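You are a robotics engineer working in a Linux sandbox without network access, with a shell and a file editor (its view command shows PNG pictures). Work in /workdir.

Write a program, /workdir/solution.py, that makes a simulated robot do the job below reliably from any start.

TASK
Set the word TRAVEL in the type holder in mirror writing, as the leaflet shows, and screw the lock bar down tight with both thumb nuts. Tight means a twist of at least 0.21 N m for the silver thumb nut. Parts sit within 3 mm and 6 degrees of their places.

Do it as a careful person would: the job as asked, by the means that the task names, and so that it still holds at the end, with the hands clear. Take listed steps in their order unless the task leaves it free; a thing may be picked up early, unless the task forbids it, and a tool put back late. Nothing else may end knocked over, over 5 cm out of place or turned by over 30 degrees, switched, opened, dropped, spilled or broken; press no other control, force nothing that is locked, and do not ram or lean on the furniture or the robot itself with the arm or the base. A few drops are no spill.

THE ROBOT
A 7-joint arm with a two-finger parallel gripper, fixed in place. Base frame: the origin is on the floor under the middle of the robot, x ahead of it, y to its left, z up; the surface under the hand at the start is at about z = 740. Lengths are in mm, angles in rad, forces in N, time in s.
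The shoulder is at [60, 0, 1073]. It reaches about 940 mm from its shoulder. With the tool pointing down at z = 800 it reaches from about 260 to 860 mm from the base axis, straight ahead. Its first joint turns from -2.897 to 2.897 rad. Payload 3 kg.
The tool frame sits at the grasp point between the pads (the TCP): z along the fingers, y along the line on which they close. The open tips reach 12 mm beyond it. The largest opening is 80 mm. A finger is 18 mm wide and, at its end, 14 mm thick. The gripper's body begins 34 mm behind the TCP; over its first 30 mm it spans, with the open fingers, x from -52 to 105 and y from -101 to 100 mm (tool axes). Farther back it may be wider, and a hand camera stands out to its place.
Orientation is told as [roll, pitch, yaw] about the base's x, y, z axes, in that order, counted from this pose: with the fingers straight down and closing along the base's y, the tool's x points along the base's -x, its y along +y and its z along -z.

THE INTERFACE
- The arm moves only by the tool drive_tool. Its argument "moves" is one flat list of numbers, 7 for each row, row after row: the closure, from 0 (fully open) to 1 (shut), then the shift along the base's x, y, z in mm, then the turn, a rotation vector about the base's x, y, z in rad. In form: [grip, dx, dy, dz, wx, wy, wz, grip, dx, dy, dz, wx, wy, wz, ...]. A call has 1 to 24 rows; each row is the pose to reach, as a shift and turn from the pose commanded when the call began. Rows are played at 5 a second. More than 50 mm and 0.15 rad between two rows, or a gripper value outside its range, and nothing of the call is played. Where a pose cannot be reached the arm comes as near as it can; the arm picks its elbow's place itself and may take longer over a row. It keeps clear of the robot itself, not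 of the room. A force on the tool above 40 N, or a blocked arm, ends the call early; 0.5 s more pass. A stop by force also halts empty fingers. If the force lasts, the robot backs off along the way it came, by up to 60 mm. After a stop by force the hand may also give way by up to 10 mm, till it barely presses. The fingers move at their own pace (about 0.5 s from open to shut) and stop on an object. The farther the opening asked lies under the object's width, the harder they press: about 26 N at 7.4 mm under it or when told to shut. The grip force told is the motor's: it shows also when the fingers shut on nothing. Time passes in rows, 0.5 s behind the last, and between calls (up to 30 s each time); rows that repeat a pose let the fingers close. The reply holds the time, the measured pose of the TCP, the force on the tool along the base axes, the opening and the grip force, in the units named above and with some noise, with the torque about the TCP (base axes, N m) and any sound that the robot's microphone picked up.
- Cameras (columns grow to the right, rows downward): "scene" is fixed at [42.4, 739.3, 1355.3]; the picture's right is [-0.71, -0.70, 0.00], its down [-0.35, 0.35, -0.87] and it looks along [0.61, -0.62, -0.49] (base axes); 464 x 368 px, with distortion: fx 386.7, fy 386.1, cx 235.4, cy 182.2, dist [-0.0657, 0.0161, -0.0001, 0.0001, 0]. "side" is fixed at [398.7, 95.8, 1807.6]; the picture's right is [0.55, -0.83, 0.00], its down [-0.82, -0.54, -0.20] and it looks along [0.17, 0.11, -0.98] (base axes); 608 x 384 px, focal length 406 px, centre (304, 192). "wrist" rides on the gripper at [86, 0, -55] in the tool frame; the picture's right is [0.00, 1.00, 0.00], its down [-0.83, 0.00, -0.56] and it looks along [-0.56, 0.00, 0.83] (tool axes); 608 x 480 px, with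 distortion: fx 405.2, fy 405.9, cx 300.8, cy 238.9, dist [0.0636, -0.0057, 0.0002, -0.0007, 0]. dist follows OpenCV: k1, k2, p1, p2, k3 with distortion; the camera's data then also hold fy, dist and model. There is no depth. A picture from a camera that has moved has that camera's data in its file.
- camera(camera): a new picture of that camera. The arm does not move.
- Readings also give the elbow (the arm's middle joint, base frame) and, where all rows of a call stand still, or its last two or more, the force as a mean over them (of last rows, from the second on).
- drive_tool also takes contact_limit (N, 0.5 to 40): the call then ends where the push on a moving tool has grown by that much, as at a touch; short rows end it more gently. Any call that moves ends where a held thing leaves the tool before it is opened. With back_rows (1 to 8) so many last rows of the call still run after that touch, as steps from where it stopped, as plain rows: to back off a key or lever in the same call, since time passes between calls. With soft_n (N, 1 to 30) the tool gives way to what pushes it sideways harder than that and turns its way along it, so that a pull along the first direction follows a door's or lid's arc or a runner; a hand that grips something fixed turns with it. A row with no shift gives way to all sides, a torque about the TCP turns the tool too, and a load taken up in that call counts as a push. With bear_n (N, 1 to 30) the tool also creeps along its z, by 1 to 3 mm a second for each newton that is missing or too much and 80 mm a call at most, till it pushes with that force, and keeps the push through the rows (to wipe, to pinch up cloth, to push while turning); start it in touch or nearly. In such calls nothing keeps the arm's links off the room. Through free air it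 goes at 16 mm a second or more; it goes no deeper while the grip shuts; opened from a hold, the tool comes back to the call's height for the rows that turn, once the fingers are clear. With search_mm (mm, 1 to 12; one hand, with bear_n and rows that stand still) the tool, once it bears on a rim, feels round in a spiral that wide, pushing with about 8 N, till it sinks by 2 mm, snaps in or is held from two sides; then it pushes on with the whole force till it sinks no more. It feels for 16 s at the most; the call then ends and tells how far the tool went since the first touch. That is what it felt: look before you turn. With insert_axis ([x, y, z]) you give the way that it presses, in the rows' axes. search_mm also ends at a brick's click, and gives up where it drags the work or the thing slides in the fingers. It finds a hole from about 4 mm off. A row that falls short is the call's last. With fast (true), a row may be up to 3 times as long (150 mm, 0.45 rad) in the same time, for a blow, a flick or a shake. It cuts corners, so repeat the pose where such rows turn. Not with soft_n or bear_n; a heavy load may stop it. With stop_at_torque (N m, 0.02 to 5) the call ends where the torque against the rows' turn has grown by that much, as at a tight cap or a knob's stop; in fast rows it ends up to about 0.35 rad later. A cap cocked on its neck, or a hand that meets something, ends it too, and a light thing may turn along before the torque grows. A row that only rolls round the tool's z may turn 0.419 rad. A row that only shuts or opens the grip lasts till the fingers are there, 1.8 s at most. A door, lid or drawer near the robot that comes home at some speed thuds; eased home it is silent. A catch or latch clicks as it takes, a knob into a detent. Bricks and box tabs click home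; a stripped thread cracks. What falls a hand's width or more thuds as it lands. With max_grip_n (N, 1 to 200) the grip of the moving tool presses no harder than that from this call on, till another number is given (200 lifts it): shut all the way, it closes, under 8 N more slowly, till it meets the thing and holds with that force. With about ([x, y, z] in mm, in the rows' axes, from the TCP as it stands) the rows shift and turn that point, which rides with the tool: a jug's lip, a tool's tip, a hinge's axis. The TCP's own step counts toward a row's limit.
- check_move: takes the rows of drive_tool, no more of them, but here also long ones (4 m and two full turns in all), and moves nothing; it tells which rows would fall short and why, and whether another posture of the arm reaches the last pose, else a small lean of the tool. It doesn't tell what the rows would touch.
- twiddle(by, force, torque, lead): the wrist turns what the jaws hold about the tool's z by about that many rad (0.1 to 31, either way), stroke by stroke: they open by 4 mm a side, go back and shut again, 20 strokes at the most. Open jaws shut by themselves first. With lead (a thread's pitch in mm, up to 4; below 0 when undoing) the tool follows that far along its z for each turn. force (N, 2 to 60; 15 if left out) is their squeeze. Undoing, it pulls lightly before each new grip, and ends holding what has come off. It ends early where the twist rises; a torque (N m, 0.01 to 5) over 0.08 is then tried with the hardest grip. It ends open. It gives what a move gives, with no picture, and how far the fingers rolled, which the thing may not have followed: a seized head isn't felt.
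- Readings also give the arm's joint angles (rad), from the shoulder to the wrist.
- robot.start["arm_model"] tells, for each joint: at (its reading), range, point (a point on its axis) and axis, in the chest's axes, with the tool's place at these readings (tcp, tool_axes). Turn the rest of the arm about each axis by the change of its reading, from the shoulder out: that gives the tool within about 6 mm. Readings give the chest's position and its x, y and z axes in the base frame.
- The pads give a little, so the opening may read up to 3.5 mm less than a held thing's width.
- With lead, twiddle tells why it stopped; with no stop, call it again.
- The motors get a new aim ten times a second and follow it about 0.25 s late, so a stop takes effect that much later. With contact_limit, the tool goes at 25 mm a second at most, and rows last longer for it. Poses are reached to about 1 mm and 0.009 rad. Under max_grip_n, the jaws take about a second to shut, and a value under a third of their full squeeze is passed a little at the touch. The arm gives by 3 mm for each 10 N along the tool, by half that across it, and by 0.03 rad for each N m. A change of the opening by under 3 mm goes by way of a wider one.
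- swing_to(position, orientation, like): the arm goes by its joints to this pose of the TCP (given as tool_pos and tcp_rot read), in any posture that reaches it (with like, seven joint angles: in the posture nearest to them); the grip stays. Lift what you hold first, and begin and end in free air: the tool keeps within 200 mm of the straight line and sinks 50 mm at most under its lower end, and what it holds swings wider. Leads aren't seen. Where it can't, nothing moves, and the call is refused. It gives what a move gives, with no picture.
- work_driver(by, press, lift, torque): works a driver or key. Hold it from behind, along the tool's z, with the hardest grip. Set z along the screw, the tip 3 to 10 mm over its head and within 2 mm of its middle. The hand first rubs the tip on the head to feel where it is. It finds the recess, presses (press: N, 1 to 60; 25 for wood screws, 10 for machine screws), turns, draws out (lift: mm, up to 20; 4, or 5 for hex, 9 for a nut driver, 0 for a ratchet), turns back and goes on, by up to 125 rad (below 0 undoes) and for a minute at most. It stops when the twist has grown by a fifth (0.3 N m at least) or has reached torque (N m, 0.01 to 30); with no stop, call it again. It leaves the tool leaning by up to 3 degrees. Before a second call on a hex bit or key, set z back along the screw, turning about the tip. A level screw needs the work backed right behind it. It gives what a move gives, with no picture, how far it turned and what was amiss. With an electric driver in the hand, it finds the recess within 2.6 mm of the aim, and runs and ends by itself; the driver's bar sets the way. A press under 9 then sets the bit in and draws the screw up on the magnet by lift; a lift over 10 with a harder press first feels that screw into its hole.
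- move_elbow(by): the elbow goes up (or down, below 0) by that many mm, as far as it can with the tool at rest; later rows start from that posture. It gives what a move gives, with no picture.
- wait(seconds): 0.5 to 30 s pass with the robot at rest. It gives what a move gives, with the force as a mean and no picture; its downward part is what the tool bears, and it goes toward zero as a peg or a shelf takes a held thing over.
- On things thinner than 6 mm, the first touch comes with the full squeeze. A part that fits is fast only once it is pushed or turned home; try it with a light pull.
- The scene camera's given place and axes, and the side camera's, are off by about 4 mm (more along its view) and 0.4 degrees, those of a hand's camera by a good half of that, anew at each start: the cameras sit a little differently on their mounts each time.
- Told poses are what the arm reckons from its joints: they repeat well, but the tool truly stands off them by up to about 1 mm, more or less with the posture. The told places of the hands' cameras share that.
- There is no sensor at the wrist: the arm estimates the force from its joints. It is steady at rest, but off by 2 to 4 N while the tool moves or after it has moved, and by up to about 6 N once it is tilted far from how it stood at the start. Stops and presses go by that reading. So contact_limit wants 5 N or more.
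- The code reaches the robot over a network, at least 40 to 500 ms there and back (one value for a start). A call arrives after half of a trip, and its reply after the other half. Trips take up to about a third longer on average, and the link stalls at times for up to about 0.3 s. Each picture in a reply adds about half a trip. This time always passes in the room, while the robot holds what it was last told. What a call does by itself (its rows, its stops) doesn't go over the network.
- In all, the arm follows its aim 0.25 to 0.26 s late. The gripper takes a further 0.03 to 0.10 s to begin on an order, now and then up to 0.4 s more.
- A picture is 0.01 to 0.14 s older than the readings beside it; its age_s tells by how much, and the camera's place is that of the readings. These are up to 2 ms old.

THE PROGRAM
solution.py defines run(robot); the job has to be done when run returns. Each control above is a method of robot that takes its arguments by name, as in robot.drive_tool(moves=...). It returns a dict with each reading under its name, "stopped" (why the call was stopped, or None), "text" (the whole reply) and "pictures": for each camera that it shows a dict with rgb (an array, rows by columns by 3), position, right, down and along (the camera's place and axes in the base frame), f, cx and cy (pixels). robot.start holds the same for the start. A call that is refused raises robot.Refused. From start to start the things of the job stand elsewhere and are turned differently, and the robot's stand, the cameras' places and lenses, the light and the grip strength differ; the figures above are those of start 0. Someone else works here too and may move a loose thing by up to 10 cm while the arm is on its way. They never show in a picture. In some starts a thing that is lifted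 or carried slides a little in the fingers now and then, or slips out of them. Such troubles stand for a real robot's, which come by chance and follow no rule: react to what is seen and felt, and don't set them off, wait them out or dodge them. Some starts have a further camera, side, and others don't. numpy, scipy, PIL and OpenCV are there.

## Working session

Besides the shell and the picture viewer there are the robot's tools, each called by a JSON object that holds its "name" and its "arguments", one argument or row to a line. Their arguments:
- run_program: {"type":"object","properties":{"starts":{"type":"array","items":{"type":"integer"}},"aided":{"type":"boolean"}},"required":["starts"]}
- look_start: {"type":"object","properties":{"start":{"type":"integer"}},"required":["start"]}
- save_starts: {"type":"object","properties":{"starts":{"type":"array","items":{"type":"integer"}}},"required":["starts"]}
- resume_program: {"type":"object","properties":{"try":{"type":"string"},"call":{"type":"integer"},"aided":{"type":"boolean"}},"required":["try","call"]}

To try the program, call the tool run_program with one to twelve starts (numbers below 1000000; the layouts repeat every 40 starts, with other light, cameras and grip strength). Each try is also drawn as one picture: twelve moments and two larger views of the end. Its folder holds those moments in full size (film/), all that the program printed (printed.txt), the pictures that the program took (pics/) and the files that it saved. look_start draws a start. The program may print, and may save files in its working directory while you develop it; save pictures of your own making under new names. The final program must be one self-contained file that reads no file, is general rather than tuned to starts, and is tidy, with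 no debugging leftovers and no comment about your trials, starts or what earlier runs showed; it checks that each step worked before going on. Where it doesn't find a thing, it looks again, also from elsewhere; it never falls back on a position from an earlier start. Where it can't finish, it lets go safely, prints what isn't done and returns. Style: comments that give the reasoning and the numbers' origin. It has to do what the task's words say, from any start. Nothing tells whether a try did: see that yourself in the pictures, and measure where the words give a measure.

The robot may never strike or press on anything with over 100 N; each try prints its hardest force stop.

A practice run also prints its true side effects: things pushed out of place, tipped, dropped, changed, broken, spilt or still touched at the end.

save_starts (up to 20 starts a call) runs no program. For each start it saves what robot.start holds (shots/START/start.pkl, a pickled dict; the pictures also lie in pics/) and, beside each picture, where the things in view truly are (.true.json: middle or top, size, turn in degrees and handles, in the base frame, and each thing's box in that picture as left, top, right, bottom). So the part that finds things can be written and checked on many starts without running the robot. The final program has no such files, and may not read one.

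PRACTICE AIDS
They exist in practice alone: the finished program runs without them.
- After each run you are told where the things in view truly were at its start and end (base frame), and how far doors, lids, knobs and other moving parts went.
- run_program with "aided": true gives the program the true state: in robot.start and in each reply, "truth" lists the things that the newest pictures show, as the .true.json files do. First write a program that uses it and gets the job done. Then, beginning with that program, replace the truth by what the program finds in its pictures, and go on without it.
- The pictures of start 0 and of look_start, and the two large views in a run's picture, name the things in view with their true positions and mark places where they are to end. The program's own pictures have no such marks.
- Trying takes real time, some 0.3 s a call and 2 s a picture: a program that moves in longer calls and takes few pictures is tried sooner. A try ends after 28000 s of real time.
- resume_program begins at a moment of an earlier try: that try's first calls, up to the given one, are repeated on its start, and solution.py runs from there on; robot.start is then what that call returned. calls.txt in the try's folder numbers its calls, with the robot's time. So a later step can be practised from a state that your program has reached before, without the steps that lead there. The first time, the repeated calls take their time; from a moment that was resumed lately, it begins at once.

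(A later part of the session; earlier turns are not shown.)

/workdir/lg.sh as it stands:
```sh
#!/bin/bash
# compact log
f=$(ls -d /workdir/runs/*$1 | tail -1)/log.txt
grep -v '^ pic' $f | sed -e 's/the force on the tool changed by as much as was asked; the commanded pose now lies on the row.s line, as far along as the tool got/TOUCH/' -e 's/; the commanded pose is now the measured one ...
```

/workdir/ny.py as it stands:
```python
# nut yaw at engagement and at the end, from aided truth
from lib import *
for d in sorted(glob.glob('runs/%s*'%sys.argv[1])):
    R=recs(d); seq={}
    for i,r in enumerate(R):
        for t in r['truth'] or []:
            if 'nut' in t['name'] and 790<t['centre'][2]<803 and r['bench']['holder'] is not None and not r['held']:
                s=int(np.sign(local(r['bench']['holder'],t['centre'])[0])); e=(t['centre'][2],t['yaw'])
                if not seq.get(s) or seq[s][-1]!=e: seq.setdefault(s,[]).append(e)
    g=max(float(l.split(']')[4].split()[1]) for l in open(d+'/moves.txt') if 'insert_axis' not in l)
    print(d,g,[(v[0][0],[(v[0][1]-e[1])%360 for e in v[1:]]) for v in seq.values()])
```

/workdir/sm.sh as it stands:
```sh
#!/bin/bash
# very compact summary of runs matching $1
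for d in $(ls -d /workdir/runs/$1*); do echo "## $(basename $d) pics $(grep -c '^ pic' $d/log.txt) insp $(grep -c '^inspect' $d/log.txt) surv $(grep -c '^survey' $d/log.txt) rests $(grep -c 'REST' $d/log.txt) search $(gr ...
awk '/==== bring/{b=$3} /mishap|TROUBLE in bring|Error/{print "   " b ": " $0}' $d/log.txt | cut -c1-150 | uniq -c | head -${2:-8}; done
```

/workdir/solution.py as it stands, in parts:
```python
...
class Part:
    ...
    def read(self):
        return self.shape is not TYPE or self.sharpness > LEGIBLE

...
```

```bash
cd /workdir && cat src/j_job.py src/k_job.py
```

```text
# ---------------------------------------------------------------- handling

# The height in the holder at which each part's underside meets its guides.
ENTRY = {TYPE: HOLDER_TOP, BAR: STUD_TOP, NUT: STUD_TOP}
# How far two measurements of a part's turn may differ; a nut's flats hardly show.
TURN_DOUBT = {TYPE: 6 * DEG, BAR: 6 * DEG, NUT: 17 * DEG}

# The pads ride over a nut's corners at a twist of 15 mm times the grip force: 7.2 mm from the
# width of a flat, the rest from friction. So the grip works as a slipping clutch, which gives
# 0.3 N m at 20 N. The cap keeps it to twice the 0.21 N m asked, which spares thread and holder.
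NUT_GRIP = 31
PROOF_TWISTS = (0.28, 0.25, 0.25, 0.22, 0.22, 0.22)  # what the nut must then bear; the lower ones are for a weak grip


class Handler(Scout):
    """Grips, carries, inserts and screws."""

    def pick(self, part, k):
        """Grip a part and lift it. Gives False if a last look shows that the plan no longer fits."""
        arm, bench, grasps = self.arm, self.bench, GRASPS[part.shape]
        planned, name, width = part.T, part.name, grasps.widths[k]
        bench.update([self.view_from(shifted(planned @ grasps.poses[k], 50 * Z))])
        part.T = part.twin_nearest(planned)
        distance, angle = apart(planned, part.T)
        if (part not in bench.parts or part.name != name or distance > 5 or angle > TURN_DOUBT[part.shape]
                or not np.isfinite(self.planner.grasp_costs(part, part.T)[k])):
            self.planner.failures.append(planned @ grasps.poses[k])
            return False

        target = part.T @ grasps.poses[k]
        arm.open_to(self.planner.opening(target, width))
        arm.move(shifted(target, 30 * Z), 10, contact_limit=10)
        stopped = arm.ease(shifted(target, 10 * Z), contact_limit=7) or arm.ease(target, 3, contact_limit=7)
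        if not stopped:
            arm.open_to(0)
        if stopped or not 0.6 * width < arm.opening < width + 3:
            self.planner.failures.append(target)
            raise Trouble(f"the grip on {part} failed")
        bench.parts.remove(part)
        self.held, self.hold = part, inverse(arm.T) @ part.T
        if arm.move(shifted(arm.T, 25 * Z), 8):
            raise Trouble(f"{part} was not lifted")
        return True

    def push(self, part):
        """Slide a part that cannot be gripped where it lies into the open."""
        arm, ends = self.arm, self.planner.next_push(part)
        part.closeness = 0.0
        if ends is None:
            raise Trouble(f"there is no way to grip {part}")
        start, end = ends
        log("push", start[:3, 3], end[:3, 3])
        self.planner.failures.append(start)
        self.travel(shifted(start, 50 * Z))
        arm.open_to(1)
        if not (arm.move(shifted(start, 15 * Z), 10, contact_limit=7) or arm.ease(start, 3, contact_limit=7)):
            arm.move(end, 5, contact_limit=9)
        part.T = shifted(part.T, (arm.T - start)[:3, 3] * (1, 1, 0))
        self.bench.forget(part)
        arm.move(shifted(arm.T, 3 * unit((start - end)[:3, 3])))
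        arm.move(shifted(arm.T, 50 * Z), 10)

    def check_hold(self):
        """Measure how the part sits in the fingers. Gives the view, and whether the part was made out."""
        arm, part = self.arm, self.held
        view = self.picture()
        if arm.opening < 3:
            raise Trouble(f"{part} slipped out of the fingers")
        T, agreement = find_held(part.shape, arm.T @ self.hold, view, arm.T, arm.opening, self.bench.blockers(arm.T[:3, 3]))
        log("hold", drift(part.shape, arm.T @ self.hold, T, arm.T[:3, :3]), round(agreement, 2), "opening", arm.opening)
        made_out = agreement > 0.4
        if made_out:
            self.hold = inverse(arm.T) @ T
        view.fingers = placed(arm.T, fingers(arm.opening), 2.0) + placed(arm.T, self.load(), 1.2 if made_out else 15.0)
        return view, made_out

    def release(self):
        arm, part = self.arm, self.held
        part.T = arm.T @ self.hold
        self.bench.parts.append(part)
        arm.open_to(min(arm.opening + 9, self.planner.opening(arm.T, arm.opening + 1.5)))
        self.held = None
        arm.move(shifted(arm.T, 50 * Z), 10)

    def set_down(self, rest):
        """Put the held part on a free spot; another is chosen if something has come to stand there."""
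        arm, part = self.arm, self.held
        for _ in range(3):
            self.travel(shifted(rest @ inverse(self.hold), 45 * Z))
            self.bench.update([self.check_hold()[0]])
            if self.planner.can_put(self.hold, rest) and room(shifted(rest, 5 * Z), part.shape.boxes, self.bench.things()) > 3:
                break
            rest = self.planner.rest_for(part, self.hold)
        else:
            raise Trouble(f"there is no spot to set {part} down")
        target = rest @ inverse(self.hold)
        if not arm.move(shifted(target, 5 * Z), 10, contact_limit=8):
            arm.ease(shifted(target, -0.5 * Z), 1, contact_limit=5)
        self.release()
        part.T, part.closeness = rest, 0.0

    def insert(self, place):
        """Lower the held part to a place in the holder's frame, feeling for the way in where it catches."""
        arm, bench, part = self.arm, self.bench, self.held
        entry, clear = ENTRY[part.shape] - place[2, 3], STUD_TOP + 10 - place[2, 3]

        def at(height):
            return bench.holder @ shifted(place, height * Z) @ inverse(self.hold)

        def height():
            return arm.T[2, 3] - at(0)[2, 3]

        for search in (3, 3, 4, 5):
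            self.travel(at(clear))
            view, made_out = self.check_hold()
            if not made_out or not self.planner.can_put(self.hold, bench.holder @ place):
                raise Trouble(f"{part} sits badly in the fingers")
            if not bench.follow_holder(view):
                self.measure_holder()
                continue
            arm.move(at(clear - 4), 10)
            arm.ease(at(entry + 5), contact_limit=6)
            arm.ease(at(entry + 2), 2, contact_limit=6)
            log(" off", offset(at(entry + 2), arm.T))
            arm.ease(at(-1), 1.2, contact_limit=5)
            log(" down", offset(at(0), arm.T))
            if height() > 4:
                arm.drive([arm.T] * 5, bear_n=8, search_mm=search, insert_axis=[0, 0, -1])
                log(" search", offset(at(0), arm.T))
                if 2 < height() < entry - 2:
                    arm.move(shifted(arm.T, -height() * Z), 1.2, contact_limit=6)
                    log(" on", offset(at(0), arm.T))
            # A type or nut that has entered its guides drops home by itself, but the bar may hang on one stud.
            if height() < (3 if part.shape is BAR else entry - 5):
                return self.release()
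            arm.move(shifted(arm.T, (clear - height()) * Z), 5)
        raise Trouble(f"{part} does not go in")

    def stroke(self):
        """Turn the nut between the fingers by two flats and let go. Tells whether the pads slipped over it."""
        arm = self.arm
        arm.open_to(0, max_grip_n=NUT_GRIP)
        widths = [arm.opening]
        if not 22 < arm.opening < 30:
            raise Trouble("the nut is not between the fingers")
        for _ in range(3):
            arm.drive([pose(turn(-10 * k * DEG * Z) @ arm.T[:3, :3], arm.T[:3, 3] - 0.08 * k * Z) for k in (1, 2)])
            widths.append(arm.opening)
        log("  stroke", widths, arm.grip, arm.T[:3, 3])
        arm.open_to(34, max_grip_n=200)
        # While the nut follows, the opening stays the same or settles; only a passing corner widens it.
        return (widths - np.minimum.accumulate(widths)).max() > 0.35

    def screw(self, nut):
        """Run a nut down its stud till the pads slip over it. Gives the twist that it is then felt to bear."""
        arm = self.arm
        # The end type stands 30 mm from the stud and taller than the nut, so the fingers stay within
        # 30 degrees of crosswise. With their tips 3.5 mm over the bar, the pads span the nut's whole travel.
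        stud = self.bench.holder @ pose(None, nut.place[:3, 3] * X)
        strokes = [np.array([stud @ from_above(yaw + end, 0, 0, NUT_SEAT + 15.5) for end in (30, -30)])
                   for yaw in (0, 180)]
        start = min(strokes, key=lambda ends: arm.strain(ends).sum() + apart(arm.T, ends[0])[1] / 10)[0]
        self.travel(shifted(start, 30 * Z))
        arm.open_to(35)
        if arm.ease(start, 3, contact_limit=7):
            raise Trouble("the fingers do not pass the nut")
        # The nut needs six or seven turns. Slipping tightens it a little more the second and third time.
        slips = 0
        for _ in range(60):
            slips = slips + 1 if self.stroke() else max(slips - 1, 0)
            arm.ease(start)
            if slips == 3:
                break
        else:
            raise Trouble("the nut turns on and on")
        for k, twist in enumerate(PROOF_TWISTS, 1):
            stopped = arm.note(self.robot.twiddle(by=60 * DEG, force=60, torque=twist))["stopped"]
            arm.open_to(36)
            if "torque asked" in (stopped or ""):
                arm.move(shifted(arm.T, 50 * Z), 10)
                return twist
            # How much the pads carry depends on where they meet the flats, so each try starts elsewhere.
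            arm.ease(start @ pose(turn(11 * k % 30 * DEG * Z)))
        raise Trouble("the fingers slip before the nut is tight")

    def get_clear(self):
        """Get the hand empty and off the bench. Gives the spot that it was over."""
        arm = self.arm
        arm.rest()
        if self.held and arm.opening < 3:
            self.held = None
        if not self.held and arm.grip > 3:
            arm.open_to(arm.opening + 6, max_grip_n=200)
        below = np.r_[arm.T[:2, 3], self.bench.board[2, 3]]
        arm.move(shifted(arm.T, max(0.0, below[2] + 100 - arm.T[2, 3]) * Z), 10)
        if self.held:
            self.set_down(self.planner.rest_for(self.held, self.hold))
        return below


# ---------------------------------------------------------------- the job

class Job(Handler):
    def __init__(self, robot):
        super().__init__(robot)
        self.tight = []  # the nuts that have been tightened

    def advance(self, name, place):
        """Take a part one step nearer to its place. Gives the part once it is seen to be there."""
        bench = self.bench
        part = self.locate(name)
        if not part.read or part.closeness < 2 and (tilt(part.T) > 3 * DEG or not part.closeness):
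            self.inspect(part.middle, part)
            if part not in bench.parts or not (part.name == name or part.fallen):
                return None
        distance, angle = apart(bench.holder @ place, part.twin_nearest(bench.holder @ place))
        if distance > 2 or angle > TURN_DOUBT[part.shape]:
            goals = [] if part.fallen else [bench.holder @ place @ twin for twin in part.shape.twins]
            move = self.planner.next_move(part, goals)
            if move is None:
                return self.push(part)
            k, goal, final = move
            if not self.pick(part, k):
                return None
            if not final:
                return self.set_down(goal)
            self.insert(inverse(bench.holder) @ goal)
        bench.put(part, place)
        if not self.confirm([part]):
            raise Trouble(f"{part} does not sit in its place")
        return part

    def persist(self, step, tries):
        """Repeat a step till it gives something. After a mishap, get clear and look at the spot first."""
        mishap = None
        for _ in range(tries):
            try:
                if mishap:
                    spot = self.get_clear()
                    self.bench.update([self.look(spot, 240, sight(self.bearing(spot) + side * DEG))
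                                       for side in (-40, 20)])
                    mishap = None
                result = step()
                if result:
                    return result
            except Missing:
                raise
            except (Trouble, self.robot.Refused) as trouble:
                log("mishap:", trouble)
                mishap = trouble
        raise Trouble(mishap or "the part was never where it had been seen")

    def bring(self, name, place):
        return self.persist(lambda: self.advance(name, place), 16)

    def fasten(self, x):
        """Put a nut on the stud at x, unless one is seen there, and screw it tight."""
        started = [nut for nut in self.bench.of(NUT) if nut.place is not None and nut.place[0, 3] == x]
        if started:
            self.measure_holder()
        nut = started[0] if started else self.bring("nut", pose(None, (x, 0, THREAD_START)))
        twist = self.screw(nut)
        self.bench.put(nut, pose(None, (x, 0, NUT_SEAT)))
        if self.unseen([nut]):
            raise Trouble("a nut turns no further, but is not down on the bar")
        print(f"A thumb nut is down on the bar and bears a twist of {twist:.2f} N m.")
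        return nut

    def work(self):
        self.find_bench()
        self.survey()
        bench = self.bench
        # The whole word is read once more before the bar covers it.
        for _ in range(3):
            for letter, pocket in zip(WORD, POCKETS):
                if letter not in [part.name for part in bench.assembled]:
                    self.bring(letter, pocket)
            if self.confirm(bench.assembled):
                break
        else:
            raise Trouble("the types do not stay in their pockets")
        self.bring("bar", pose(None, HOLDER_TOP * Z))
        for x in (STUD_X, -STUD_X):
            self.tight.append(self.persist(lambda: self.fasten(x), 3))
        if not self.confirm(bench.assembled):
            raise Trouble("the last look does not show every part in its place")

    def undone(self):
        names = [part.name for part in self.bench.assembled] if self.bench else []
        tight = sum(nut in self.bench.parts for nut in self.tight)
        return ([f"type {letter}" for letter in WORD if letter not in names]
                + ["the lock bar"] * ("bar" not in names) + [f"{2 - tight} of the thumb nuts"] * (tight < 2))


def run(robot):
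    job = Job(robot)
    try:
        job.work()
        print(f"{WORD} is set, and both thumb nuts hold the lock bar down tight.")
    except (Trouble, robot.Refused) as trouble:
        print(f"Stopped, since {trouble}. Not done: {', '.join(job.undone())}.")
        if job.bench is not None:
            try:
                job.get_clear()
            except (Trouble, robot.Refused):
                job.arm.put_down()
```

```bash
cd /workdir && ./build.sh dev && python -c "import ast;ast.parse(open('solution.py').read())" && cp solution.py keep_032.py
```

```text
2109 solution.py
```

{"name": "run_program", "arguments": {
  "starts": [17,20,23,29,30,31,32,33,36,37,38],
  "aided": true
}}

```text
start 17: the program ran to its end; ended at 1954 s after 972 calls; force stops 0; side effects: none; picture: runs/032_start17/film.png
truly, at the start (base frame, mm): brass letter v type middle [818.0, 164.0, 769.0], turned -156.0 degrees; brass letter e type middle [813.0, 339.0, 769.0], turned -88.0 degrees; brass letter t type middle [831.0, 86.0, 769.0], turned -89.0 degrees; brass letter a type middle [844.0, -149.0, 769.0], turned -3.0 degrees; brass letter l type middle [572.0, -117.0, 769.0], turned -131.0 degrees; brass letter r type middle [796.0, -168.0, 769.0], turned 130.0 degrees; lock bar middle [775.0, 70.0, 765.0], turned -90.0 degrees; silver thumb nut middle [844.0, -43.0, 757.0], turned -11.0 degrees; silver thumb nut middle [582.0, 64.0, 757.0], turned -120.0 degrees; type holder middle [665.0, 70.0, 776.0], turned -90.0 degrees; green project board middle [705.0, 70.0, 751.0], turned -90.0 degrees; brass letter f type middle [705.0, -120.0, 769.0], turned -90.0 degrees; brass letter k type middle [635.0, 320.0, 769.0], turned -90.0 degrees
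truly, at the end (base frame, mm): brass letter v type middle [665.0, 81.0, 783.0], turned -91.0 degrees; brass letter e type middle [665.0, 106.0, 783.0], turned -90.0 degrees; brass letter t type middle [665.0, 8.0, 783.0], turned -90.0 degrees; brass letter a type middle [665.0, 57.0, 783.0], turned -91.0 degrees; brass letter l type middle [665.0, 130.0, 783.0], turned -90.0 degrees; brass letter r type middle [665.0, 32.0, 783.0], turned -90.0 degrees; lock bar middle [664.0, 69.0, 783.0], turned -90.0 degrees; silver thumb nut middle [665.0, 169.0, 793.0], turned -45.0 degrees; silver thumb nut middle [664.0, -31.0, 793.0], turned 107.0 degrees; type holder middle [665.0, 69.0, 776.0], turned -90.0 degrees; green project board middle [706.0, 70.0, 751.0], turned -90.0 degrees; brass letter f type middle [706.0, -120.0, 769.0], turned -90.0 degrees; brass letter k type middle [636.0, 320.0, 769.0], turned -90.0 degrees; journal title leaflet middle [976.0, 77.0, 873.0], turned -92.0 degrees
A thumb nut is down on the bar and bears a twist of 0.28 N m.
A thumb nut is down on the bar and bears a twist of 0.28 N m.
TRAVEL is set, and both thumb nuts hold the lock bar down tight.

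start 20: the program ran to its end; ended at 1870 s after 1121 calls; force stops 0; side effects: none; picture: runs/032_start20/film.png
truly, at the start (base frame, mm): brass letter v type middle [517.0, 258.0, 769.0], turned 16.0 degrees; brass letter e type middle [738.0, 219.0, 769.0], turned -20.0 degrees; brass letter t type middle [774.0, 69.0, 769.0], turned -10.0 degrees; brass letter a type middle [546.0, 57.0, 769.0], turned 169.0 degrees; brass letter l type middle [689.0, -237.0, 769.0], turned 30.0 degrees; brass letter r type middle [782.0, -6.0, 769.0], turned 5.0 degrees; lock bar middle [725.0, 70.0, 765.0], turned -90.0 degrees; silver thumb nut middle [640.0, 346.0, 757.0], turned -56.0 degrees; silver thumb nut middle [569.0, -233.0, 757.0], turned 48.0 degrees; type holder middle [615.0, 70.0, 776.0], turned -90.0 degrees; brass letter k type middle [585.0, 320.0, 769.0], turned -90.0 degrees; green project board middle [655.0, 70.0, 751.0], turned -90.0 degrees
truly, at the end (base frame, mm): brass letter v type middle [616.0, 83.0, 783.0], turned -90.0 degrees; brass letter e type middle [615.0, 107.0, 783.0], turned -90.0 degrees; brass letter t type middle [616.0, 10.0, 783.0], turned -90.0 degrees; brass letter a type middle [616.0, 58.0, 783.0], turned -90.0 degrees; brass letter l type middle [615.0, 132.0, 783.0], turned -90.0 degrees; brass letter r type middle [616.0, 34.0, 783.0], turned -90.0 degrees; lock bar middle [616.0, 70.0, 783.0], turned -89.0 degrees; silver thumb nut middle [616.0, -29.0, 793.0], turned 56.0 degrees; silver thumb nut middle [615.0, 171.0, 793.0], turned 64.0 degrees; type holder middle [615.0, 71.0, 776.0], turned -90.0 degrees; green project board middle [656.0, 71.0, 751.0], turned -90.0 degrees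; brass letter f type middle [656.0, -119.0, 769.0], turned -90.0 degrees; brass letter k type middle [587.0, 321.0, 769.0], turned -90.0 degrees; journal title leaflet middle [921.0, 22.0, 873.0], turned -93.0 degrees
A thumb nut is down on the bar and bears a twist of 0.28 N m.
A thumb nut is down on the bar and bears a twist of 0.25 N m.
TRAVEL is set, and both thumb nuts hold the lock bar down tight.

start 23: the program ran to its end; ended at 1235 s after 776 calls; force stops 0; side effects: none; picture: runs/032_start23/film.png
truly, at the start (base frame, mm): brass letter v type middle [723.0, 417.0, 769.0], turned 165.0 degrees; brass letter e type middle [502.0, 391.0, 759.0], turned 103.0 degrees; brass letter t type middle [583.0, 372.0, 769.0], turned 54.0 degrees; brass letter a type middle [485.0, 146.0, 759.0], turned 77.0 degrees; brass letter l type middle [486.0, 207.0, 759.0], turned -85.0 degrees; brass letter r type middle [531.0, 70.0, 769.0], turned -152.0 degrees; lock bar middle [725.0, 220.0, 765.0], turned -90.0 degrees; silver thumb nut middle [732.0, 499.0, 757.0], turned 73.0 degrees; silver thumb nut middle [705.0, 10.0, 757.0], turned 178.0 degrees
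truly, at the end (base frame, mm): brass letter v type middle [614.0, 232.0, 783.0], turned -91.0 degrees; brass letter e type middle [614.0, 257.0, 783.0], turned -90.0 degrees; brass letter t type middle [614.0, 159.0, 783.0], turned -90.0 degrees; brass letter a type middle [613.0, 207.0, 783.0], turned -90.0 degrees; brass letter l type middle [614.0, 280.0, 783.0], turned -90.0 degrees; brass letter r type middle [614.0, 183.0, 783.0], turned -90.0 degrees; lock bar middle [614.0, 219.0, 783.0], turned -90.0 degrees; silver thumb nut middle [614.0, 319.0, 793.0], turned -43.0 degrees; silver thumb nut middle [613.0, 119.0, 793.0], turned -108.0 degrees; type holder middle [614.0, 219.0, 776.0], turned -90.0 degrees; green project board middle [655.0, 220.0, 751.0], turned -90.0 degrees; brass letter f type middle [655.0, 30.0, 769.0], turned -90.0 degrees; brass letter k type middle [585.0, 470.0, 769.0], turned -90.0 degrees; journal title leaflet middle [915.0, 211.0, 873.0], turned -90.0 degrees
A thumb nut is down on the bar and bears a twist of 0.28 N m.
A thumb nut is down on the bar and bears a twist of 0.28 N m.
TRAVEL is set, and both thumb nuts hold the lock bar down tight.

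start 29: the program ran to its end; ended at 1165 s after 782 calls; force stops 0; side effects: none; picture: runs/032_start29/film.png
truly, at the start (base frame, mm): brass letter v type middle [614.0, 328.0, 769.0], turned 63.0 degrees; brass letter e type middle [533.0, 27.0, 769.0], turned -138.0 degrees; brass letter t type middle [782.0, 282.0, 769.0], turned 11.0 degrees; brass letter a type middle [710.0, -208.0, 769.0], turned -98.0 degrees; brass letter l type middle [530.0, -26.0, 769.0], turned -5.0 degrees; brass letter r type middle [679.0, 92.0, 769.0], turned -147.0 degrees; lock bar middle [725.0, 20.0, 765.0], turned -90.0 degrees; silver thumb nut middle [789.0, 177.0, 757.0], turned 153.0 degrees; silver thumb nut middle [773.0, -129.0, 757.0], turned -99.0 degrees; type holder middle [615.0, 20.0, 776.0], turned -90.0 degrees; brass letter k type middle [585.0, 270.0, 769.0], turned -90.0 degrees; green project board middle [655.0, 20.0, 751.0], turned -90.0 degrees; brass letter f type middle [655.0, -170.0, 769.0], turned -90.0 degrees
truly, at the end (base frame, mm): brass letter v type middle [614.0, 32.0, 783.0], turned -90.0 degrees; brass letter e type middle [614.0, 57.0, 783.0], turned -90.0 degrees; brass letter t type middle [614.0, -42.0, 783.0], turned -90.0 degrees; brass letter a type middle [614.0, 8.0, 783.0], turned -90.0 degrees; brass letter l type middle [614.0, 81.0, 783.0], turned -90.0 degrees; brass letter r type middle [614.0, -17.0, 783.0], turned -90.0 degrees; lock bar middle [614.0, 19.0, 783.0], turned -90.0 degrees; silver thumb nut middle [615.0, -80.0, 793.0], turned 134.0 degrees; silver thumb nut middle [614.0, 120.0, 793.0], turned 104.0 degrees; type holder middle [614.0, 20.0, 776.0], turned -90.0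 degrees; green project board middle [655.0, 20.0, 751.0], turned -90.0 degrees; brass letter f type middle [655.0, -170.0, 769.0], turned -90.0 degrees; brass letter k type middle [585.0, 270.0, 769.0], turned -90.0 degrees; journal title leaflet middle [920.0, 20.0, 873.0], turned -90.0 degrees
A thumb nut is down on the bar and bears a twist of 0.28 N m.
A thumb nut is down on the bar and bears a twist of 0.28 N m.
TRAVEL is set, and both thumb nuts hold the lock bar down tight.

start 30: the program ran to its end; ended at 1213 s after 766 calls; force stops 0; side effects: none; picture: runs/032_start30/film.png
truly, at the start (base frame, mm): brass letter v type middle [781.0, 288.0, 769.0], turned -121.0 degrees; brass letter e type middle [571.0, 308.0, 769.0], turned 68.0 degrees; brass letter t type middle [732.0, 214.0, 769.0], turned -109.0 degrees; brass letter a type middle [730.0, -172.0, 769.0], turned 7.0 degrees; brass letter l type middle [537.0, -102.0, 759.0], turned 158.0 degrees; brass letter r type middle [832.0, 144.0, 769.0], turned -139.0 degrees; lock bar middle [775.0, 120.0, 765.0], turned -90.0 degrees; silver thumb nut middle [586.0, 83.0, 757.0], turned 52.0 degrees; silver thumb nut middle [839.0, 34.0, 757.0], turned -63.0 degrees; brass letter f type middle [705.0, -70.0, 769.0], turned -90.0 degrees
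truly, at the end (base frame, mm): brass letter v type middle [666.0, 139.0, 783.0], turned -91.0 degrees; brass letter e type middle [666.0, 163.0, 783.0], turned -91.0 degrees; brass letter t type middle [665.0, 65.0, 783.0], turned -91.0 degrees; brass letter a type middle [666.0, 114.0, 783.0], turned -91.0 degrees; brass letter l type middle [667.0, 187.0, 783.0], turned -91.0 degrees; brass letter r type middle [666.0, 90.0, 783.0], turned -91.0 degrees; lock bar middle [666.0, 126.0, 783.0], turned -91.0 degrees; silver thumb nut middle [664.0, 27.0, 793.0], turned -120.0 degrees; silver thumb nut middle [668.0, 226.0, 793.0], turned 179.0 degrees; type holder middle [666.0, 126.0, 776.0], turned -91.0 degrees; green project board middle [707.0, 121.0, 751.0], turned -90.0 degrees; brass letter f type middle [707.0, -69.0, 769.0], turned -90.0 degrees; brass letter k type middle [637.0, 371.0, 769.0], turned -90.0 degrees; journal title leaflet middle [973.0, 163.0, 873.0], turned -89.0 degrees
A thumb nut is down on the bar and bears a twist of 0.25 N m.
A thumb nut is down on the bar and bears a twist of 0.28 N m.
TRAVEL is set, and both thumb nuts hold the lock bar down tight.

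start 31: the program ran to its end; ended at 1268 s after 794 calls; force stops 0; side effects: none; picture: runs/032_start31/film.png
truly, at the start (base frame, mm): brass letter v type middle [599.0, 376.0, 769.0], turned 73.0 degrees; brass letter e type middle [574.0, 272.0, 769.0], turned 69.0 degrees; brass letter t type middle [517.0, 272.0, 769.0], turned -94.0 degrees; brass letter a type middle [530.0, 93.0, 769.0], turned 163.0 degrees; brass letter l type middle [616.0, -209.0, 769.0], turned -95.0 degrees; brass letter r type middle [578.0, -201.0, 769.0], turned 36.0 degrees; lock bar middle [725.0, 70.0, 765.0], turned -90.0 degrees; silver thumb nut middle [783.0, 345.0, 757.0], turned 144.0 degrees; silver thumb nut middle [538.0, -71.0, 757.0], turned 29.0 degrees; brass letter f type middle [655.0, -120.0, 769.0], turned -90.0 degrees; type holder middle [615.0, 70.0, 776.0], turned -90.0 degrees; green project board middle [655.0, 70.0, 751.0], turned -90.0 degrees
truly, at the end (base frame, mm): brass letter v type middle [615.0, 82.0, 783.0], turned -90.0 degrees; brass letter e type middle [615.0, 107.0, 783.0], turned -90.0 degrees; brass letter t type middle [615.0, 8.0, 783.0], turned -90.0 degrees; brass letter a type middle [615.0, 57.0, 783.0], turned -90.0 degrees; brass letter l type middle [614.0, 131.0, 783.0], turned -90.0 degrees; brass letter r type middle [615.0, 33.0, 783.0], turned -90.0 degrees; lock bar middle [615.0, 69.0, 783.0], turned -90.0 degrees; silver thumb nut middle [614.0, 170.0, 793.0], turned -31.0 degrees; silver thumb nut middle [615.0, -30.0, 793.0], turned -151.0 degrees; type holder middle [615.0, 70.0, 776.0], turned -90.0 degrees; green project board middle [656.0, 70.0, 751.0], turned -90.0 degrees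; brass letter f type middle [656.0, -120.0, 769.0], turned -90.0 degrees; brass letter k type middle [586.0, 320.0, 769.0], turned -90.0 degrees; journal title leaflet middle [920.0, 92.0, 873.0], turned -89.0 degrees
A thumb nut is down on the bar and bears a twist of 0.28 N m.
A thumb nut is down on the bar and bears a twist of 0.28 N m.
TRAVEL is set, and both thumb nuts hold the lock bar down tight.

start 32: the program ran to its end; ended at 1675 s after 969 calls; force stops 0; side effects: none; picture: runs/032_start32/film.png
truly, at the start (base frame, mm): brass letter v type middle [528.0, 63.0, 750.0], turned 176.0 degrees; brass letter e type middle [748.0, 504.0, 769.0], turned -83.0 degrees; brass letter t type middle [840.0, 321.0, 769.0], turned 36.0 degrees; brass letter a type middle [823.0, 58.0, 769.0], turned -58.0 degrees; brass letter l type middle [615.0, -44.0, 769.0], turned 61.0 degrees; brass letter r type middle [766.0, -94.0, 769.0], turned 7.0 degrees; lock bar middle [775.0, 170.0, 765.0], turned -90.0 degrees; silver thumb nut middle [552.0, 246.0, 749.0], turned -138.0 degrees; silver thumb nut middle [577.0, 131.0, 757.0], turned -125.0 degrees; type holder middle [665.0, 170.0, 776.0], turned -90.0 degrees; green project board middle [705.0, 170.0, 751.0], turned -90.0 degrees; brass letter f type middle [705.0, -20.0, 769.0], turned -90.0 degrees
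truly, at the end (base frame, mm): brass letter v type middle [665.0, 183.0, 783.0], turned -90.0 degrees; brass letter e type middle [665.0, 207.0, 783.0], turned -90.0 degrees; brass letter t type middle [665.0, 109.0, 783.0], turned -90.0 degrees; brass letter a type middle [665.0, 158.0, 783.0], turned -90.0 degrees; brass letter l type middle [665.0, 232.0, 783.0], turned -90.0 degrees; brass letter r type middle [665.0, 134.0, 783.0], turned -90.0 degrees; lock bar middle [665.0, 170.0, 783.0], turned -90.0 degrees; silver thumb nut middle [665.0, 270.0, 793.0], turned -69.0 degrees; silver thumb nut middle [664.0, 70.0, 793.0], turned 85.0 degrees; type holder middle [664.0, 170.0, 776.0], turned -90.0 degrees; green project board middle [705.0, 170.0, 751.0], turned -90.0 degrees; brass letter f type middle [705.0, -20.0, 769.0], turned -90.0 degrees; brass letter k type middle [635.0, 420.0, 769.0], turned -90.0 degrees; journal title leaflet middle [977.0, 133.0, 873.0], turned -90.0 degrees
A thumb nut is down on the bar and bears a twist of 0.28 N m.
A thumb nut is down on the bar and bears a twist of 0.28 N m.
TRAVEL is set, and both thumb nuts hold the lock bar down tight.

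start 33: the program ran to its end; ended at 1827 s after 978 calls; force stops 0; side effects: none; picture: runs/032_start33/film.png
truly, at the start (base frame, mm): brass letter v type middle [775.0, 316.0, 769.0], turned -174.0 degrees; brass letter e type middle [697.0, 388.0, 769.0], turned 62.0 degrees; brass letter t type middle [535.0, 251.0, 769.0], turned -71.0 degrees; brass letter a type middle [600.0, -259.0, 750.0], turned -80.0 degrees; brass letter l type middle [702.0, -188.0, 769.0], turned 162.0 degrees; brass letter r type middle [540.0, -133.0, 769.0], turned -164.0 degrees; lock bar middle [725.0, 120.0, 765.0], turned -90.0 degrees; silver thumb nut middle [780.0, 405.0, 757.0], turned 35.0 degrees; silver thumb nut middle [489.0, 57.0, 747.0], turned -148.0 degrees; brass letter k type middle [585.0, 370.0, 769.0], turned -90.0 degrees; type holder middle [615.0, 120.0, 776.0], turned -90.0 degrees; green project board middle [655.0, 120.0, 751.0], turned -90.0 degrees
truly, at the end (base frame, mm): brass letter v type middle [613.0, 132.0, 783.0], turned -90.0 degrees; brass letter e type middle [613.0, 156.0, 783.0], turned -89.0 degrees; brass letter t type middle [614.0, 59.0, 783.0], turned -90.0 degrees; brass letter a type middle [613.0, 108.0, 783.0], turned -90.0 degrees; brass letter l type middle [613.0, 181.0, 783.0], turned -90.0 degrees; brass letter r type middle [613.0, 84.0, 783.0], turned -90.0 degrees; lock bar middle [613.0, 120.0, 783.0], turned -89.0 degrees; silver thumb nut middle [613.0, 220.0, 793.0], turned -69.0 degrees; silver thumb nut middle [613.0, 20.0, 793.0], turned -155.0 degrees; type holder middle [613.0, 120.0, 776.0], turned -90.0 degrees; green project board middle [655.0, 120.0, 751.0], turned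 -90.0 degrees; brass letter f type middle [655.0, -70.0, 769.0], turned -90.0 degrees; brass letter k type middle [585.0, 370.0, 769.0], turned -90.0 degrees; journal title leaflet middle [923.0, 58.0, 873.0], turned -89.0 degrees
A thumb nut is down on the bar and bears a twist of 0.28 N m.
A thumb nut is down on the bar and bears a twist of 0.28 N m.
TRAVEL is set, and both thumb nuts hold the lock bar down tight.

start 36: the program ran to its end; ended at 1345 s after 815 calls; force stops 0; side effects: none; picture: runs/032_start36/film.png
truly, at the start (base frame, mm): brass letter v type middle [558.0, 472.0, 769.0], turned 135.0 degrees; brass letter e type middle [486.0, 84.0, 759.0], turned -132.0 degrees; brass letter t type middle [535.0, 411.0, 769.0], turned -52.0 degrees; brass letter a type middle [775.0, 82.0, 769.0], turned 125.0 degrees; brass letter l type middle [547.0, 111.0, 769.0], turned -87.0 degrees; brass letter r type middle [775.0, 3.0, 769.0], turned -12.0 degrees; lock bar middle [725.0, 170.0, 765.0], turned -90.0 degrees; silver thumb nut middle [792.0, 332.0, 757.0], turned -175.0 degrees; silver thumb nut middle [793.0, 135.0, 757.0], turned -106.0 degrees
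truly, at the end (base frame, mm): brass letter v type middle [614.0, 183.0, 783.0], turned -90.0 degrees; brass letter e type middle [613.0, 207.0, 783.0], turned -90.0 degrees; brass letter t type middle [614.0, 109.0, 783.0], turned -90.0 degrees; brass letter a type middle [614.0, 158.0, 783.0], turned -90.0 degrees; brass letter l type middle [613.0, 231.0, 783.0], turned -90.0 degrees; brass letter r type middle [614.0, 133.0, 783.0], turned -90.0 degrees; lock bar middle [614.0, 170.0, 783.0], turned -90.0 degrees; silver thumb nut middle [614.0, 270.0, 793.0], turned 127.0 degrees; silver thumb nut middle [614.0, 70.0, 793.0], turned 108.0 degrees; type holder middle [614.0, 170.0, 776.0], turned -90.0 degrees; green project board middle [655.0, 170.0, 751.0], turned -90.0 degrees; brass letter f type middle [655.0, -20.0, 769.0], turned -90.0 degrees; brass letter k type middle [585.0, 420.0, 769.0], turned -90.0 degrees; journal title leaflet middle [920.0, 170.0, 873.0], turned -90.0 degrees
A thumb nut is down on the bar and bears a twist of 0.28 N m.
A thumb nut is down on the bar and bears a twist of 0.28 N m.
TRAVEL is set, and both thumb nuts hold the lock bar down tight.

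start 37: the program ran to its end; ended at 1422 s after 831 calls; force stops 0; side effects: none; picture: runs/032_start37/film.png
truly, at the start (base frame, mm): brass letter v type middle [636.0, 398.0, 769.0], turned -115.0 degrees; brass letter e type middle [609.0, 551.0, 769.0], turned -113.0 degrees; brass letter t type middle [535.0, 196.0, 769.0], turned 157.0 degrees; brass letter a type middle [676.0, 211.0, 769.0], turned -177.0 degrees; brass letter l type middle [485.0, 144.0, 759.0], turned -92.0 degrees; brass letter r type middle [626.0, -84.0, 769.0], turned 95.0 degrees; lock bar middle [725.0, 220.0, 765.0], turned -90.0 degrees; silver thumb nut middle [791.0, 467.0, 757.0], turned 64.0 degrees; silver thumb nut middle [763.0, -15.0, 757.0], turned 6.0 degrees; brass letter k type middle [585.0, 470.0, 769.0], turned -90.0 degrees
truly, at the end (base frame, mm): brass letter v type middle [613.0, 231.0, 783.0], turned -90.0 degrees; brass letter e type middle [613.0, 256.0, 783.0], turned -90.0 degrees; brass letter t type middle [613.0, 158.0, 783.0], turned -90.0 degrees; brass letter a type middle [613.0, 208.0, 783.0], turned -90.0 degrees; brass letter l type middle [613.0, 280.0, 783.0], turned -90.0 degrees; brass letter r type middle [613.0, 183.0, 783.0], turned -90.0 degrees; lock bar middle [613.0, 220.0, 783.0], turned -90.0 degrees; silver thumb nut middle [613.0, 319.0, 793.0], turned -69.0 degrees; silver thumb nut middle [613.0, 119.0, 793.0], turned 4.0 degrees; type holder middle [613.0, 219.0, 776.0], turned -90.0 degrees; green project board middle [655.0, 220.0, 751.0], turned -90.0 degrees; brass letter f type middle [655.0, 30.0, 769.0], turned -90.0 degrees; brass letter k type middle [585.0, 470.0, 769.0],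 turned -90.0 degrees; journal title leaflet middle [923.0, 233.0, 873.0], turned -90.0 degrees
A thumb nut is down on the bar and bears a twist of 0.28 N m.
A thumb nut is down on the bar and bears a twist of 0.28 N m.
TRAVEL is set, and both thumb nuts hold the lock bar down tight.

start 38: the program ran to its end; ended at 1587 s after 929 calls; force stops 0; side effects: none; picture: runs/032_start38/film.png
truly, at the start (base frame, mm): brass letter v type middle [566.0, -9.0, 769.0], turned 113.0 degrees; brass letter e type middle [539.0, 43.0, 759.0], turned -148.0 degrees; brass letter t type middle [638.0, 253.0, 769.0], turned 66.0 degrees; brass letter a type middle [665.0, -90.0, 769.0], turned 77.0 degrees; brass letter l type middle [657.0, -243.0, 769.0], turned -113.0 degrees; brass letter r type middle [586.0, -67.0, 769.0], turned 92.0 degrees; lock bar middle [775.0, 70.0, 765.0], turned -90.0 degrees; silver thumb nut middle [580.0, 135.0, 757.0], turned -12.0 degrees; silver thumb nut middle [804.0, -81.0, 757.0], turned -175.0 degrees; brass letter k type middle [635.0, 320.0, 769.0], turned -90.0 degrees; type holder middle [665.0, 70.0, 776.0], turned -90.0 degrees
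truly, at the end (base frame, mm): brass letter v type middle [665.0, 82.0, 783.0], turned -90.0 degrees; brass letter e type middle [665.0, 107.0, 783.0], turned -90.0 degrees; brass letter t type middle [665.0, 9.0, 783.0], turned -90.0 degrees; brass letter a type middle [665.0, 58.0, 783.0], turned -90.0 degrees; brass letter l type middle [665.0, 131.0, 783.0], turned -90.0 degrees; brass letter r type middle [665.0, 33.0, 783.0], turned -90.0 degrees; lock bar middle [665.0, 69.0, 783.0], turned -90.0 degrees; silver thumb nut middle [580.0, 135.0, 757.0], turned -12.0 degrees; silver thumb nut middle [804.0, -81.0, 757.0], turned -175.0 degrees; brass letter f type middle [705.0, -120.0, 769.0], turned -90.0 degrees; type holder middle [665.0, 70.0, 776.0], turned -90.0 degrees; green project board middle [705.0, 70.0, 751.0], turned -90.0 degrees; journal title leaflet middle [974.0, 30.0, 873.0], turned -87.0 degrees; brass letter k type middle [635.0, 320.0, 769.0], turned -90.0 degrees
Stopped, since there is no way to grip the nut. Not done: 2 of the thumb nuts.
```

```bash
cd /workdir; ./sm.sh 032; python ny.py 032; ./lg.sh 032_start38 220 | awk '/bring nut/{f=1} f' | head -60
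```

```text
## 032_start17 pics 95 insp 18 surv 1 rests 6 search 2 strokes 82 cpu 156.3
      1    V: mishap: the hand did not get there (stopped in row 8: the held thing left the tool; the commanded pose is now the measured one)
## 032_start20 pics 133 insp 17 surv 5 rests 1 search 3 strokes 83 cpu 158.9
      1    bar: mishap: the hand did not get there (stopped in row 7: the held thing left the tool; the commanded pose is now the measured one)
      1    bar: mishap: the hand did not get there (stopped in row 8: the held thing left the tool; the commanded pose is now the measured one)
## 032_start23 pics 52 insp 2 surv 1 rests 1 search 3 strokes 82 cpu 57.21
## 032_start29 pics 59 insp 2 surv 2 rests 0 search 2 strokes 82 cpu 58.37
## 032_start30 pics 50 insp 1 surv 1 rests 0 search 5 strokes 83 cpu 53.02
## 032_start31 pics 57 insp 4 surv 1 rests 1 search 4 strokes 82 cpu 57.96
## 032_start32 pics 82 insp 13 surv 1 rests 5 search 1 strokes 90 cpu 103.7
## 032_start33 pics 91 insp 14 surv 1 rests 5 search 3 strokes 82 cpu 105.2
      1    A: mishap: the hand did not get there (stopped in row 9: the held thing left the tool; the commanded pose is now the measured one)
      1    A: mishap: the hand did not get there (stopped in row 7: the held thing left the tool; the commanded pose is now the measured one)
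      1    A: mishap: the hand did not get there (stopped in row 12: the held thing left the tool; the commanded pose is now the measured one)
## 032_start36 pics 60 insp 5 surv 1 rests 2 search 0 strokes 83 cpu 65.58
## 032_start37 pics 66 insp 4 surv 2 rests 1 search 6 strokes 82 cpu 69.91
## 032_start38 pics 240 insp 48 surv 2 rests 0 search 1 strokes 0 cpu 200.0
      1    T: mishap: the hand did not get there (stopped in row 2: the held thing left the tool; the commanded pose is now the measured one)
      1    V: mishap: the hand did not get there (stopped in row 2: the held thing left the tool; the commanded pose is now the measured one)
     16    nut: mishap: there is no way to grip the nut
      1    nut: TROUBLE in bring there is no way to grip the nut
     17    nut: mishap: there is no way to grip the nut
      1    nut: TROUBLE in bring there is no way to grip the nut
     17    nut: mishap: there is no way to grip the nut
      1    nut: TROUBLE in bring there is no way to grip the nut
runs/032_start17 35.2 [(799.0, [83.0, 82.0]), (799.0, [83.0])]
runs/032_start20 27.9 [(799.0, [80.0, 79.0]), (799.0, [79.0])]
runs/032_start23 44.7 [(799.0, [72.0]), (799.0, [79.0])]
runs/032_start29 34.8 [(799.0, [82.0]), (799.0, [85.0])]
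runs/032_start30 25.8 [(799.0, [74.0]), (799.0, [75.0])]
runs/032_start31 38.8 [(799.0, [82.0]), (799.0, [82.0])]
runs/032_start32 38.9 [(799.0, [81.0, 80.0]), (799.0, [86.0])]
runs/032_start33 38.7 [(799.0, [82.0, 81.0]), (799.0, [84.0])]
runs/032_start36 41.8 [(799.0, [81.0, 80.0]), (799.0, [74.0])]
runs/032_start37 33.0 [(799.0, [81.0]), (799.0, [84.0])]
runs/032_start38 38.6 []
==== bring nut
inspect
 update [50, 51] 0.3s ['F@[ 705. -120.3 769.3] t0 y-88 s1.6'] [] doubts [('N', 881, -34, 754), ('N', 881, -13, 754), ('N', 884, -95, 754), ('N', 885, -121, 754), ('N', 886, -147, 754), ('N', 871, 166, 754), ('N', 875, 84
plan NONE nut@[665.2 -31.9 769.4] t18 y22 s0.0
mishap: there is no way to grip the nut
 update [52, 53] 0.5s [] [] doubts [('N', 881, -34, 754), ('N', 881, -13, 754), ('N', 885, -121, 754), ('N', 886, -147, 754), ('N', 871, 166, 754), ('N', 875, 84, 754), ('N', 877, 40, 754), ('N', 875, 227, 754), ('N', 79
inspect
 update [54, 55] 0.3s ['F@[ 704.9 -120.5 769.4] t0 y-88 s1.6'] [] doubts [('N', 881, -34, 754), ('N', 881, -13, 754), ('N', 885, -121, 754), ('N', 886, -147, 754), ('N', 871, 166, 754), ('N', 875, 84, 754), ('N', 877, 40
plan NONE nut@[665.2 -31.9 769.4] t18 y22 s0.0
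mishap: there is no way to grip the nut
 update [56, 57] 0.5s [] [] doubts [('N', 881, -34, 754), ('N', 881, -13, 754), ('N', 885, -121, 754), ('N', 886, -147, 754), ('N', 871, 166, 754), ('N', 875, 84, 754), ('N', 877, 40, 754), ('N', 875, 227, 754), ('N', 79
inspect
 update [58, 59] 0.3s ['F@[ 705.2 -120.4 769.1] t0 y-90 s1.6'] [] doubts [('N', 881, -34, 754), ('N', 881, -13, 754), ('N', 885, -121, 754), ('N', 886, -147, 754), ('N', 871, 166, 754), ('N', 875, 84, 754), ('N', 877, 40
plan NONE nut@[665.2 -31.9 769.4] t18 y22 s0.0
mishap: there is no way to grip the nut
 update [60, 61] 0.4s [] [] doubts [('N', 881, -34, 754), ('N', 881, -13, 754), ('N', 885, -121, 754), ('N', 886, -147, 754), ('N', 871, 166, 754), ('N', 875, 84, 754), ('N', 877, 40, 754), ('N', 875, 227, 754), ('N', 79
inspect
 update [62, 63] 0.3s ['F@[ 704.8 -120.5 769.4] t0 y-88 s1.6'] [] doubts [('N', 881, -34, 754), ('N', 881, -13, 754), ('N', 885, -121, 754), ('N', 886, -147, 754), ('N', 871, 166, 754), ('N', 875, 84, 754), ('N', 877, 40
plan NONE nut@[665.2 -31.9 769.4] t18 y22 s0.0
mishap: there is no way to grip the nut
 update [64, 65] 0.4s [] [] doubts [('N', 881, -34, 754), ('N', 881, -13, 754), ('N', 885, -121, 754), ('N', 886, -147, 754), ('N', 871, 166, 754), ('N', 875, 84, 754), ('N', 877, 40, 754), ('N', 875, 227, 754), ('N', 79
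inspect
 update [66, 67] 0.3s ['F@[ 705. -120.4 769.1] t0 y-90 s1.6'] [] doubts [('N', 881, -34, 754), ('N', 881, -13, 754), ('N', 885, -121, 754), ('N', 886, -147, 754), ('N', 871, 166, 754), ('N', 875, 84, 754), ('N', 877, 40,
plan NONE nut@[665.2 -31.9 769.4] t18 y22 s0.0
mishap: there is no way to grip the nut
 update [68, 69] 0.4s [] [] doubts [('N', 881, -34, 754), ('N', 881, -13, 754), ('N', 885, -121, 754), ('N', 886, -147, 754), ('N', 871, 166, 754), ('N', 875, 84, 754), ('N', 877, 40, 754), ('N', 875, 227, 754), ('N', 79
inspect
 update [70, 71] 0.3s ['F@[ 705.3 -120.3 769.1] t0 y-90 s1.6'] [] doubts [('N', 881, -34, 754), ('N', 881, -13, 754), ('N', 885, -121, 754), ('N', 886, -147, 754), ('N', 871, 166, 754), ('N', 875, 84, 754), ('N', 877, 40
plan NONE nut@[665.2 -31.9 769.4] t18 y22 s0.0
mishap: there is no way to grip the nut
 update [72, 73] 0.4s [] [] doubts [('N', 881, -34, 754), ('N', 881, -13, 754), ('N', 885, -121, 754), ('N', 886, -147, 754), ('N', 871, 166, 754), ('N', 875, 84, 754), ('N', 877, 40, 754), ('N', 875, 227, 754), ('N', 79
inspect
 update [74, 75] 0.3s ['F@[ 704.9 -120.3 769.2] t0 y-89 s1.6'] [] doubts [('N', 881, -34, 754), ('N', 881, -13, 754), ('N', 885, -121, 754), ('N', 886, -147, 754), ('N', 871, 166, 754), ('N', 875, 84, 754), ('N', 877, 40
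plan NONE nut@[665.2 -31.9 769.4] t18 y22 s0.0
mishap: there is no way to grip the nut
 update [76, 77] 0.4s [] [] doubts [('N', 881, -34, 754), ('N', 881, -13, 754), ('N', 885, -121, 754), ('N', 886, -147, 754), ('N', 871, 166, 754), ('N', 875, 84, 754), ('N', 877, 40, 754), ('N', 875, 227, 754), ('N', 79
inspect
 update [78, 79] 0.3s ['F@[ 705. -120.3 769.2] t0 y-89 s1.6'] [] doubts [('N', 881, -34, 754), ('N', 881, -13, 754), ('N', 885, -121, 754), ('N', 886, -147, 754), ('N', 871, 166, 754), ('N', 875, 84, 754), ('N', 877, 40,
plan NONE nut@[665.2 -31.9 769.4] t18 y22 s0.0
mishap: there is no way to grip the nut
 update [80, 81] 0.4s [] [] doubts [('N', 881, -34, 754), ('N', 881, -13, 754), ('N', 885, -121, 754), ('N', 886, -147, 754), ('N', 871, 166, 754), ('N', 875, 84, 754), ('N', 877, 40, 754), ('N', 875, 227, 754), ('N', 79
inspect
 update [82, 83] 0.3s ['F@[ 705. -120.2 769.3] t0 y-89 s1.6'] [] doubts [('N', 881, -34, 754), ('N', 881, -13, 754), ('N', 885, -121, 754), ('N', 886, -147, 754), ('N', 871, 166, 754), ('N', 875, 84, 754), ('N', 877, 40,
plan NONE nut@[665.2 -31.9 769.4] t18 y22 s0.0
mishap: there is no way to grip the nut
 update [84, 85] 0.4s [] [] doubts [('N', 881, -34, 754), ('N', 881, -13, 754), ('N', 885, -121, 754), ('N', 886, -147, 754), ('N', 871, 166, 754), ('N', 875, 84, 754), ('N', 877, 40, 754), ('N', 875, 227, 754), ('N', 79
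inspect
 update [86, 87] 0.3s ['F@[ 705. -120.3 769.1] t0 y-89 s1.6'] [] doubts [('N', 881, -34, 754), ('N', 881, -13, 754), ('N', 885, -121, 754), ('N', 886, -147, 754), ('N', 871, 166, 754), ('N', 875, 84, 754), ('N', 877, 40,
plan NONE nut@[665.2 -31.9 769.4] t18 y22 s0.0
mishap: there is no way to grip the nut
 update [88, 89] 0.4s [] [] doubts [('N', 881, -34, 754), ('N', 881, -13, 754), ('N', 885, -121, 754), ('N', 886, -147, 754), ('N', 871, 166, 754), ('N', 875, 84, 754), ('N', 877, 40, 754), ('N', 875, 227, 754), ('N', 79
inspect
 update [90, 91] 0.3s ['F@[ 705.2 -120.5 769.1] t0 y-89 s1.6'] [] doubts [('N', 881, -34, 754), ('N', 881, -13, 754), ('N', 885, -121, 754), ('N', 886, -147, 754), ('N', 871, 166, 754), ('N', 875, 84, 754), ('N', 877, 40
plan NONE nut@[665.2 -31.9 769.4] t18 y22 s0.0
mishap: there is no way to grip the nut
 update [92, 93] 0.5s [] [] doubts [('N', 881, -34, 754), ('N', 881, -13, 754), ('N', 885, -121, 754), ('N', 886, -147, 754), ('N', 871, 166, 754), ('N', 875, 84, 754), ('N', 877, 40, 754), ('N', 875, 227, 754), ('N', 79
inspect
 update [94, 95] 0.3s ['F@[ 705. -120.4 769.2] t0 y-89 s1.6'] [] doubts [('N', 881, -34, 754), ('N', 881, -13, 754), ('N', 885, -121, 754), ('N', 886, -147, 754), ('N', 871, 166, 754), ('N', 875, 84, 754), ('N', 877, 40,
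plan NONE nut@[665.2 -31.9 769.4] t18 y22 s0.0
mishap: there is no way to grip the nut
```

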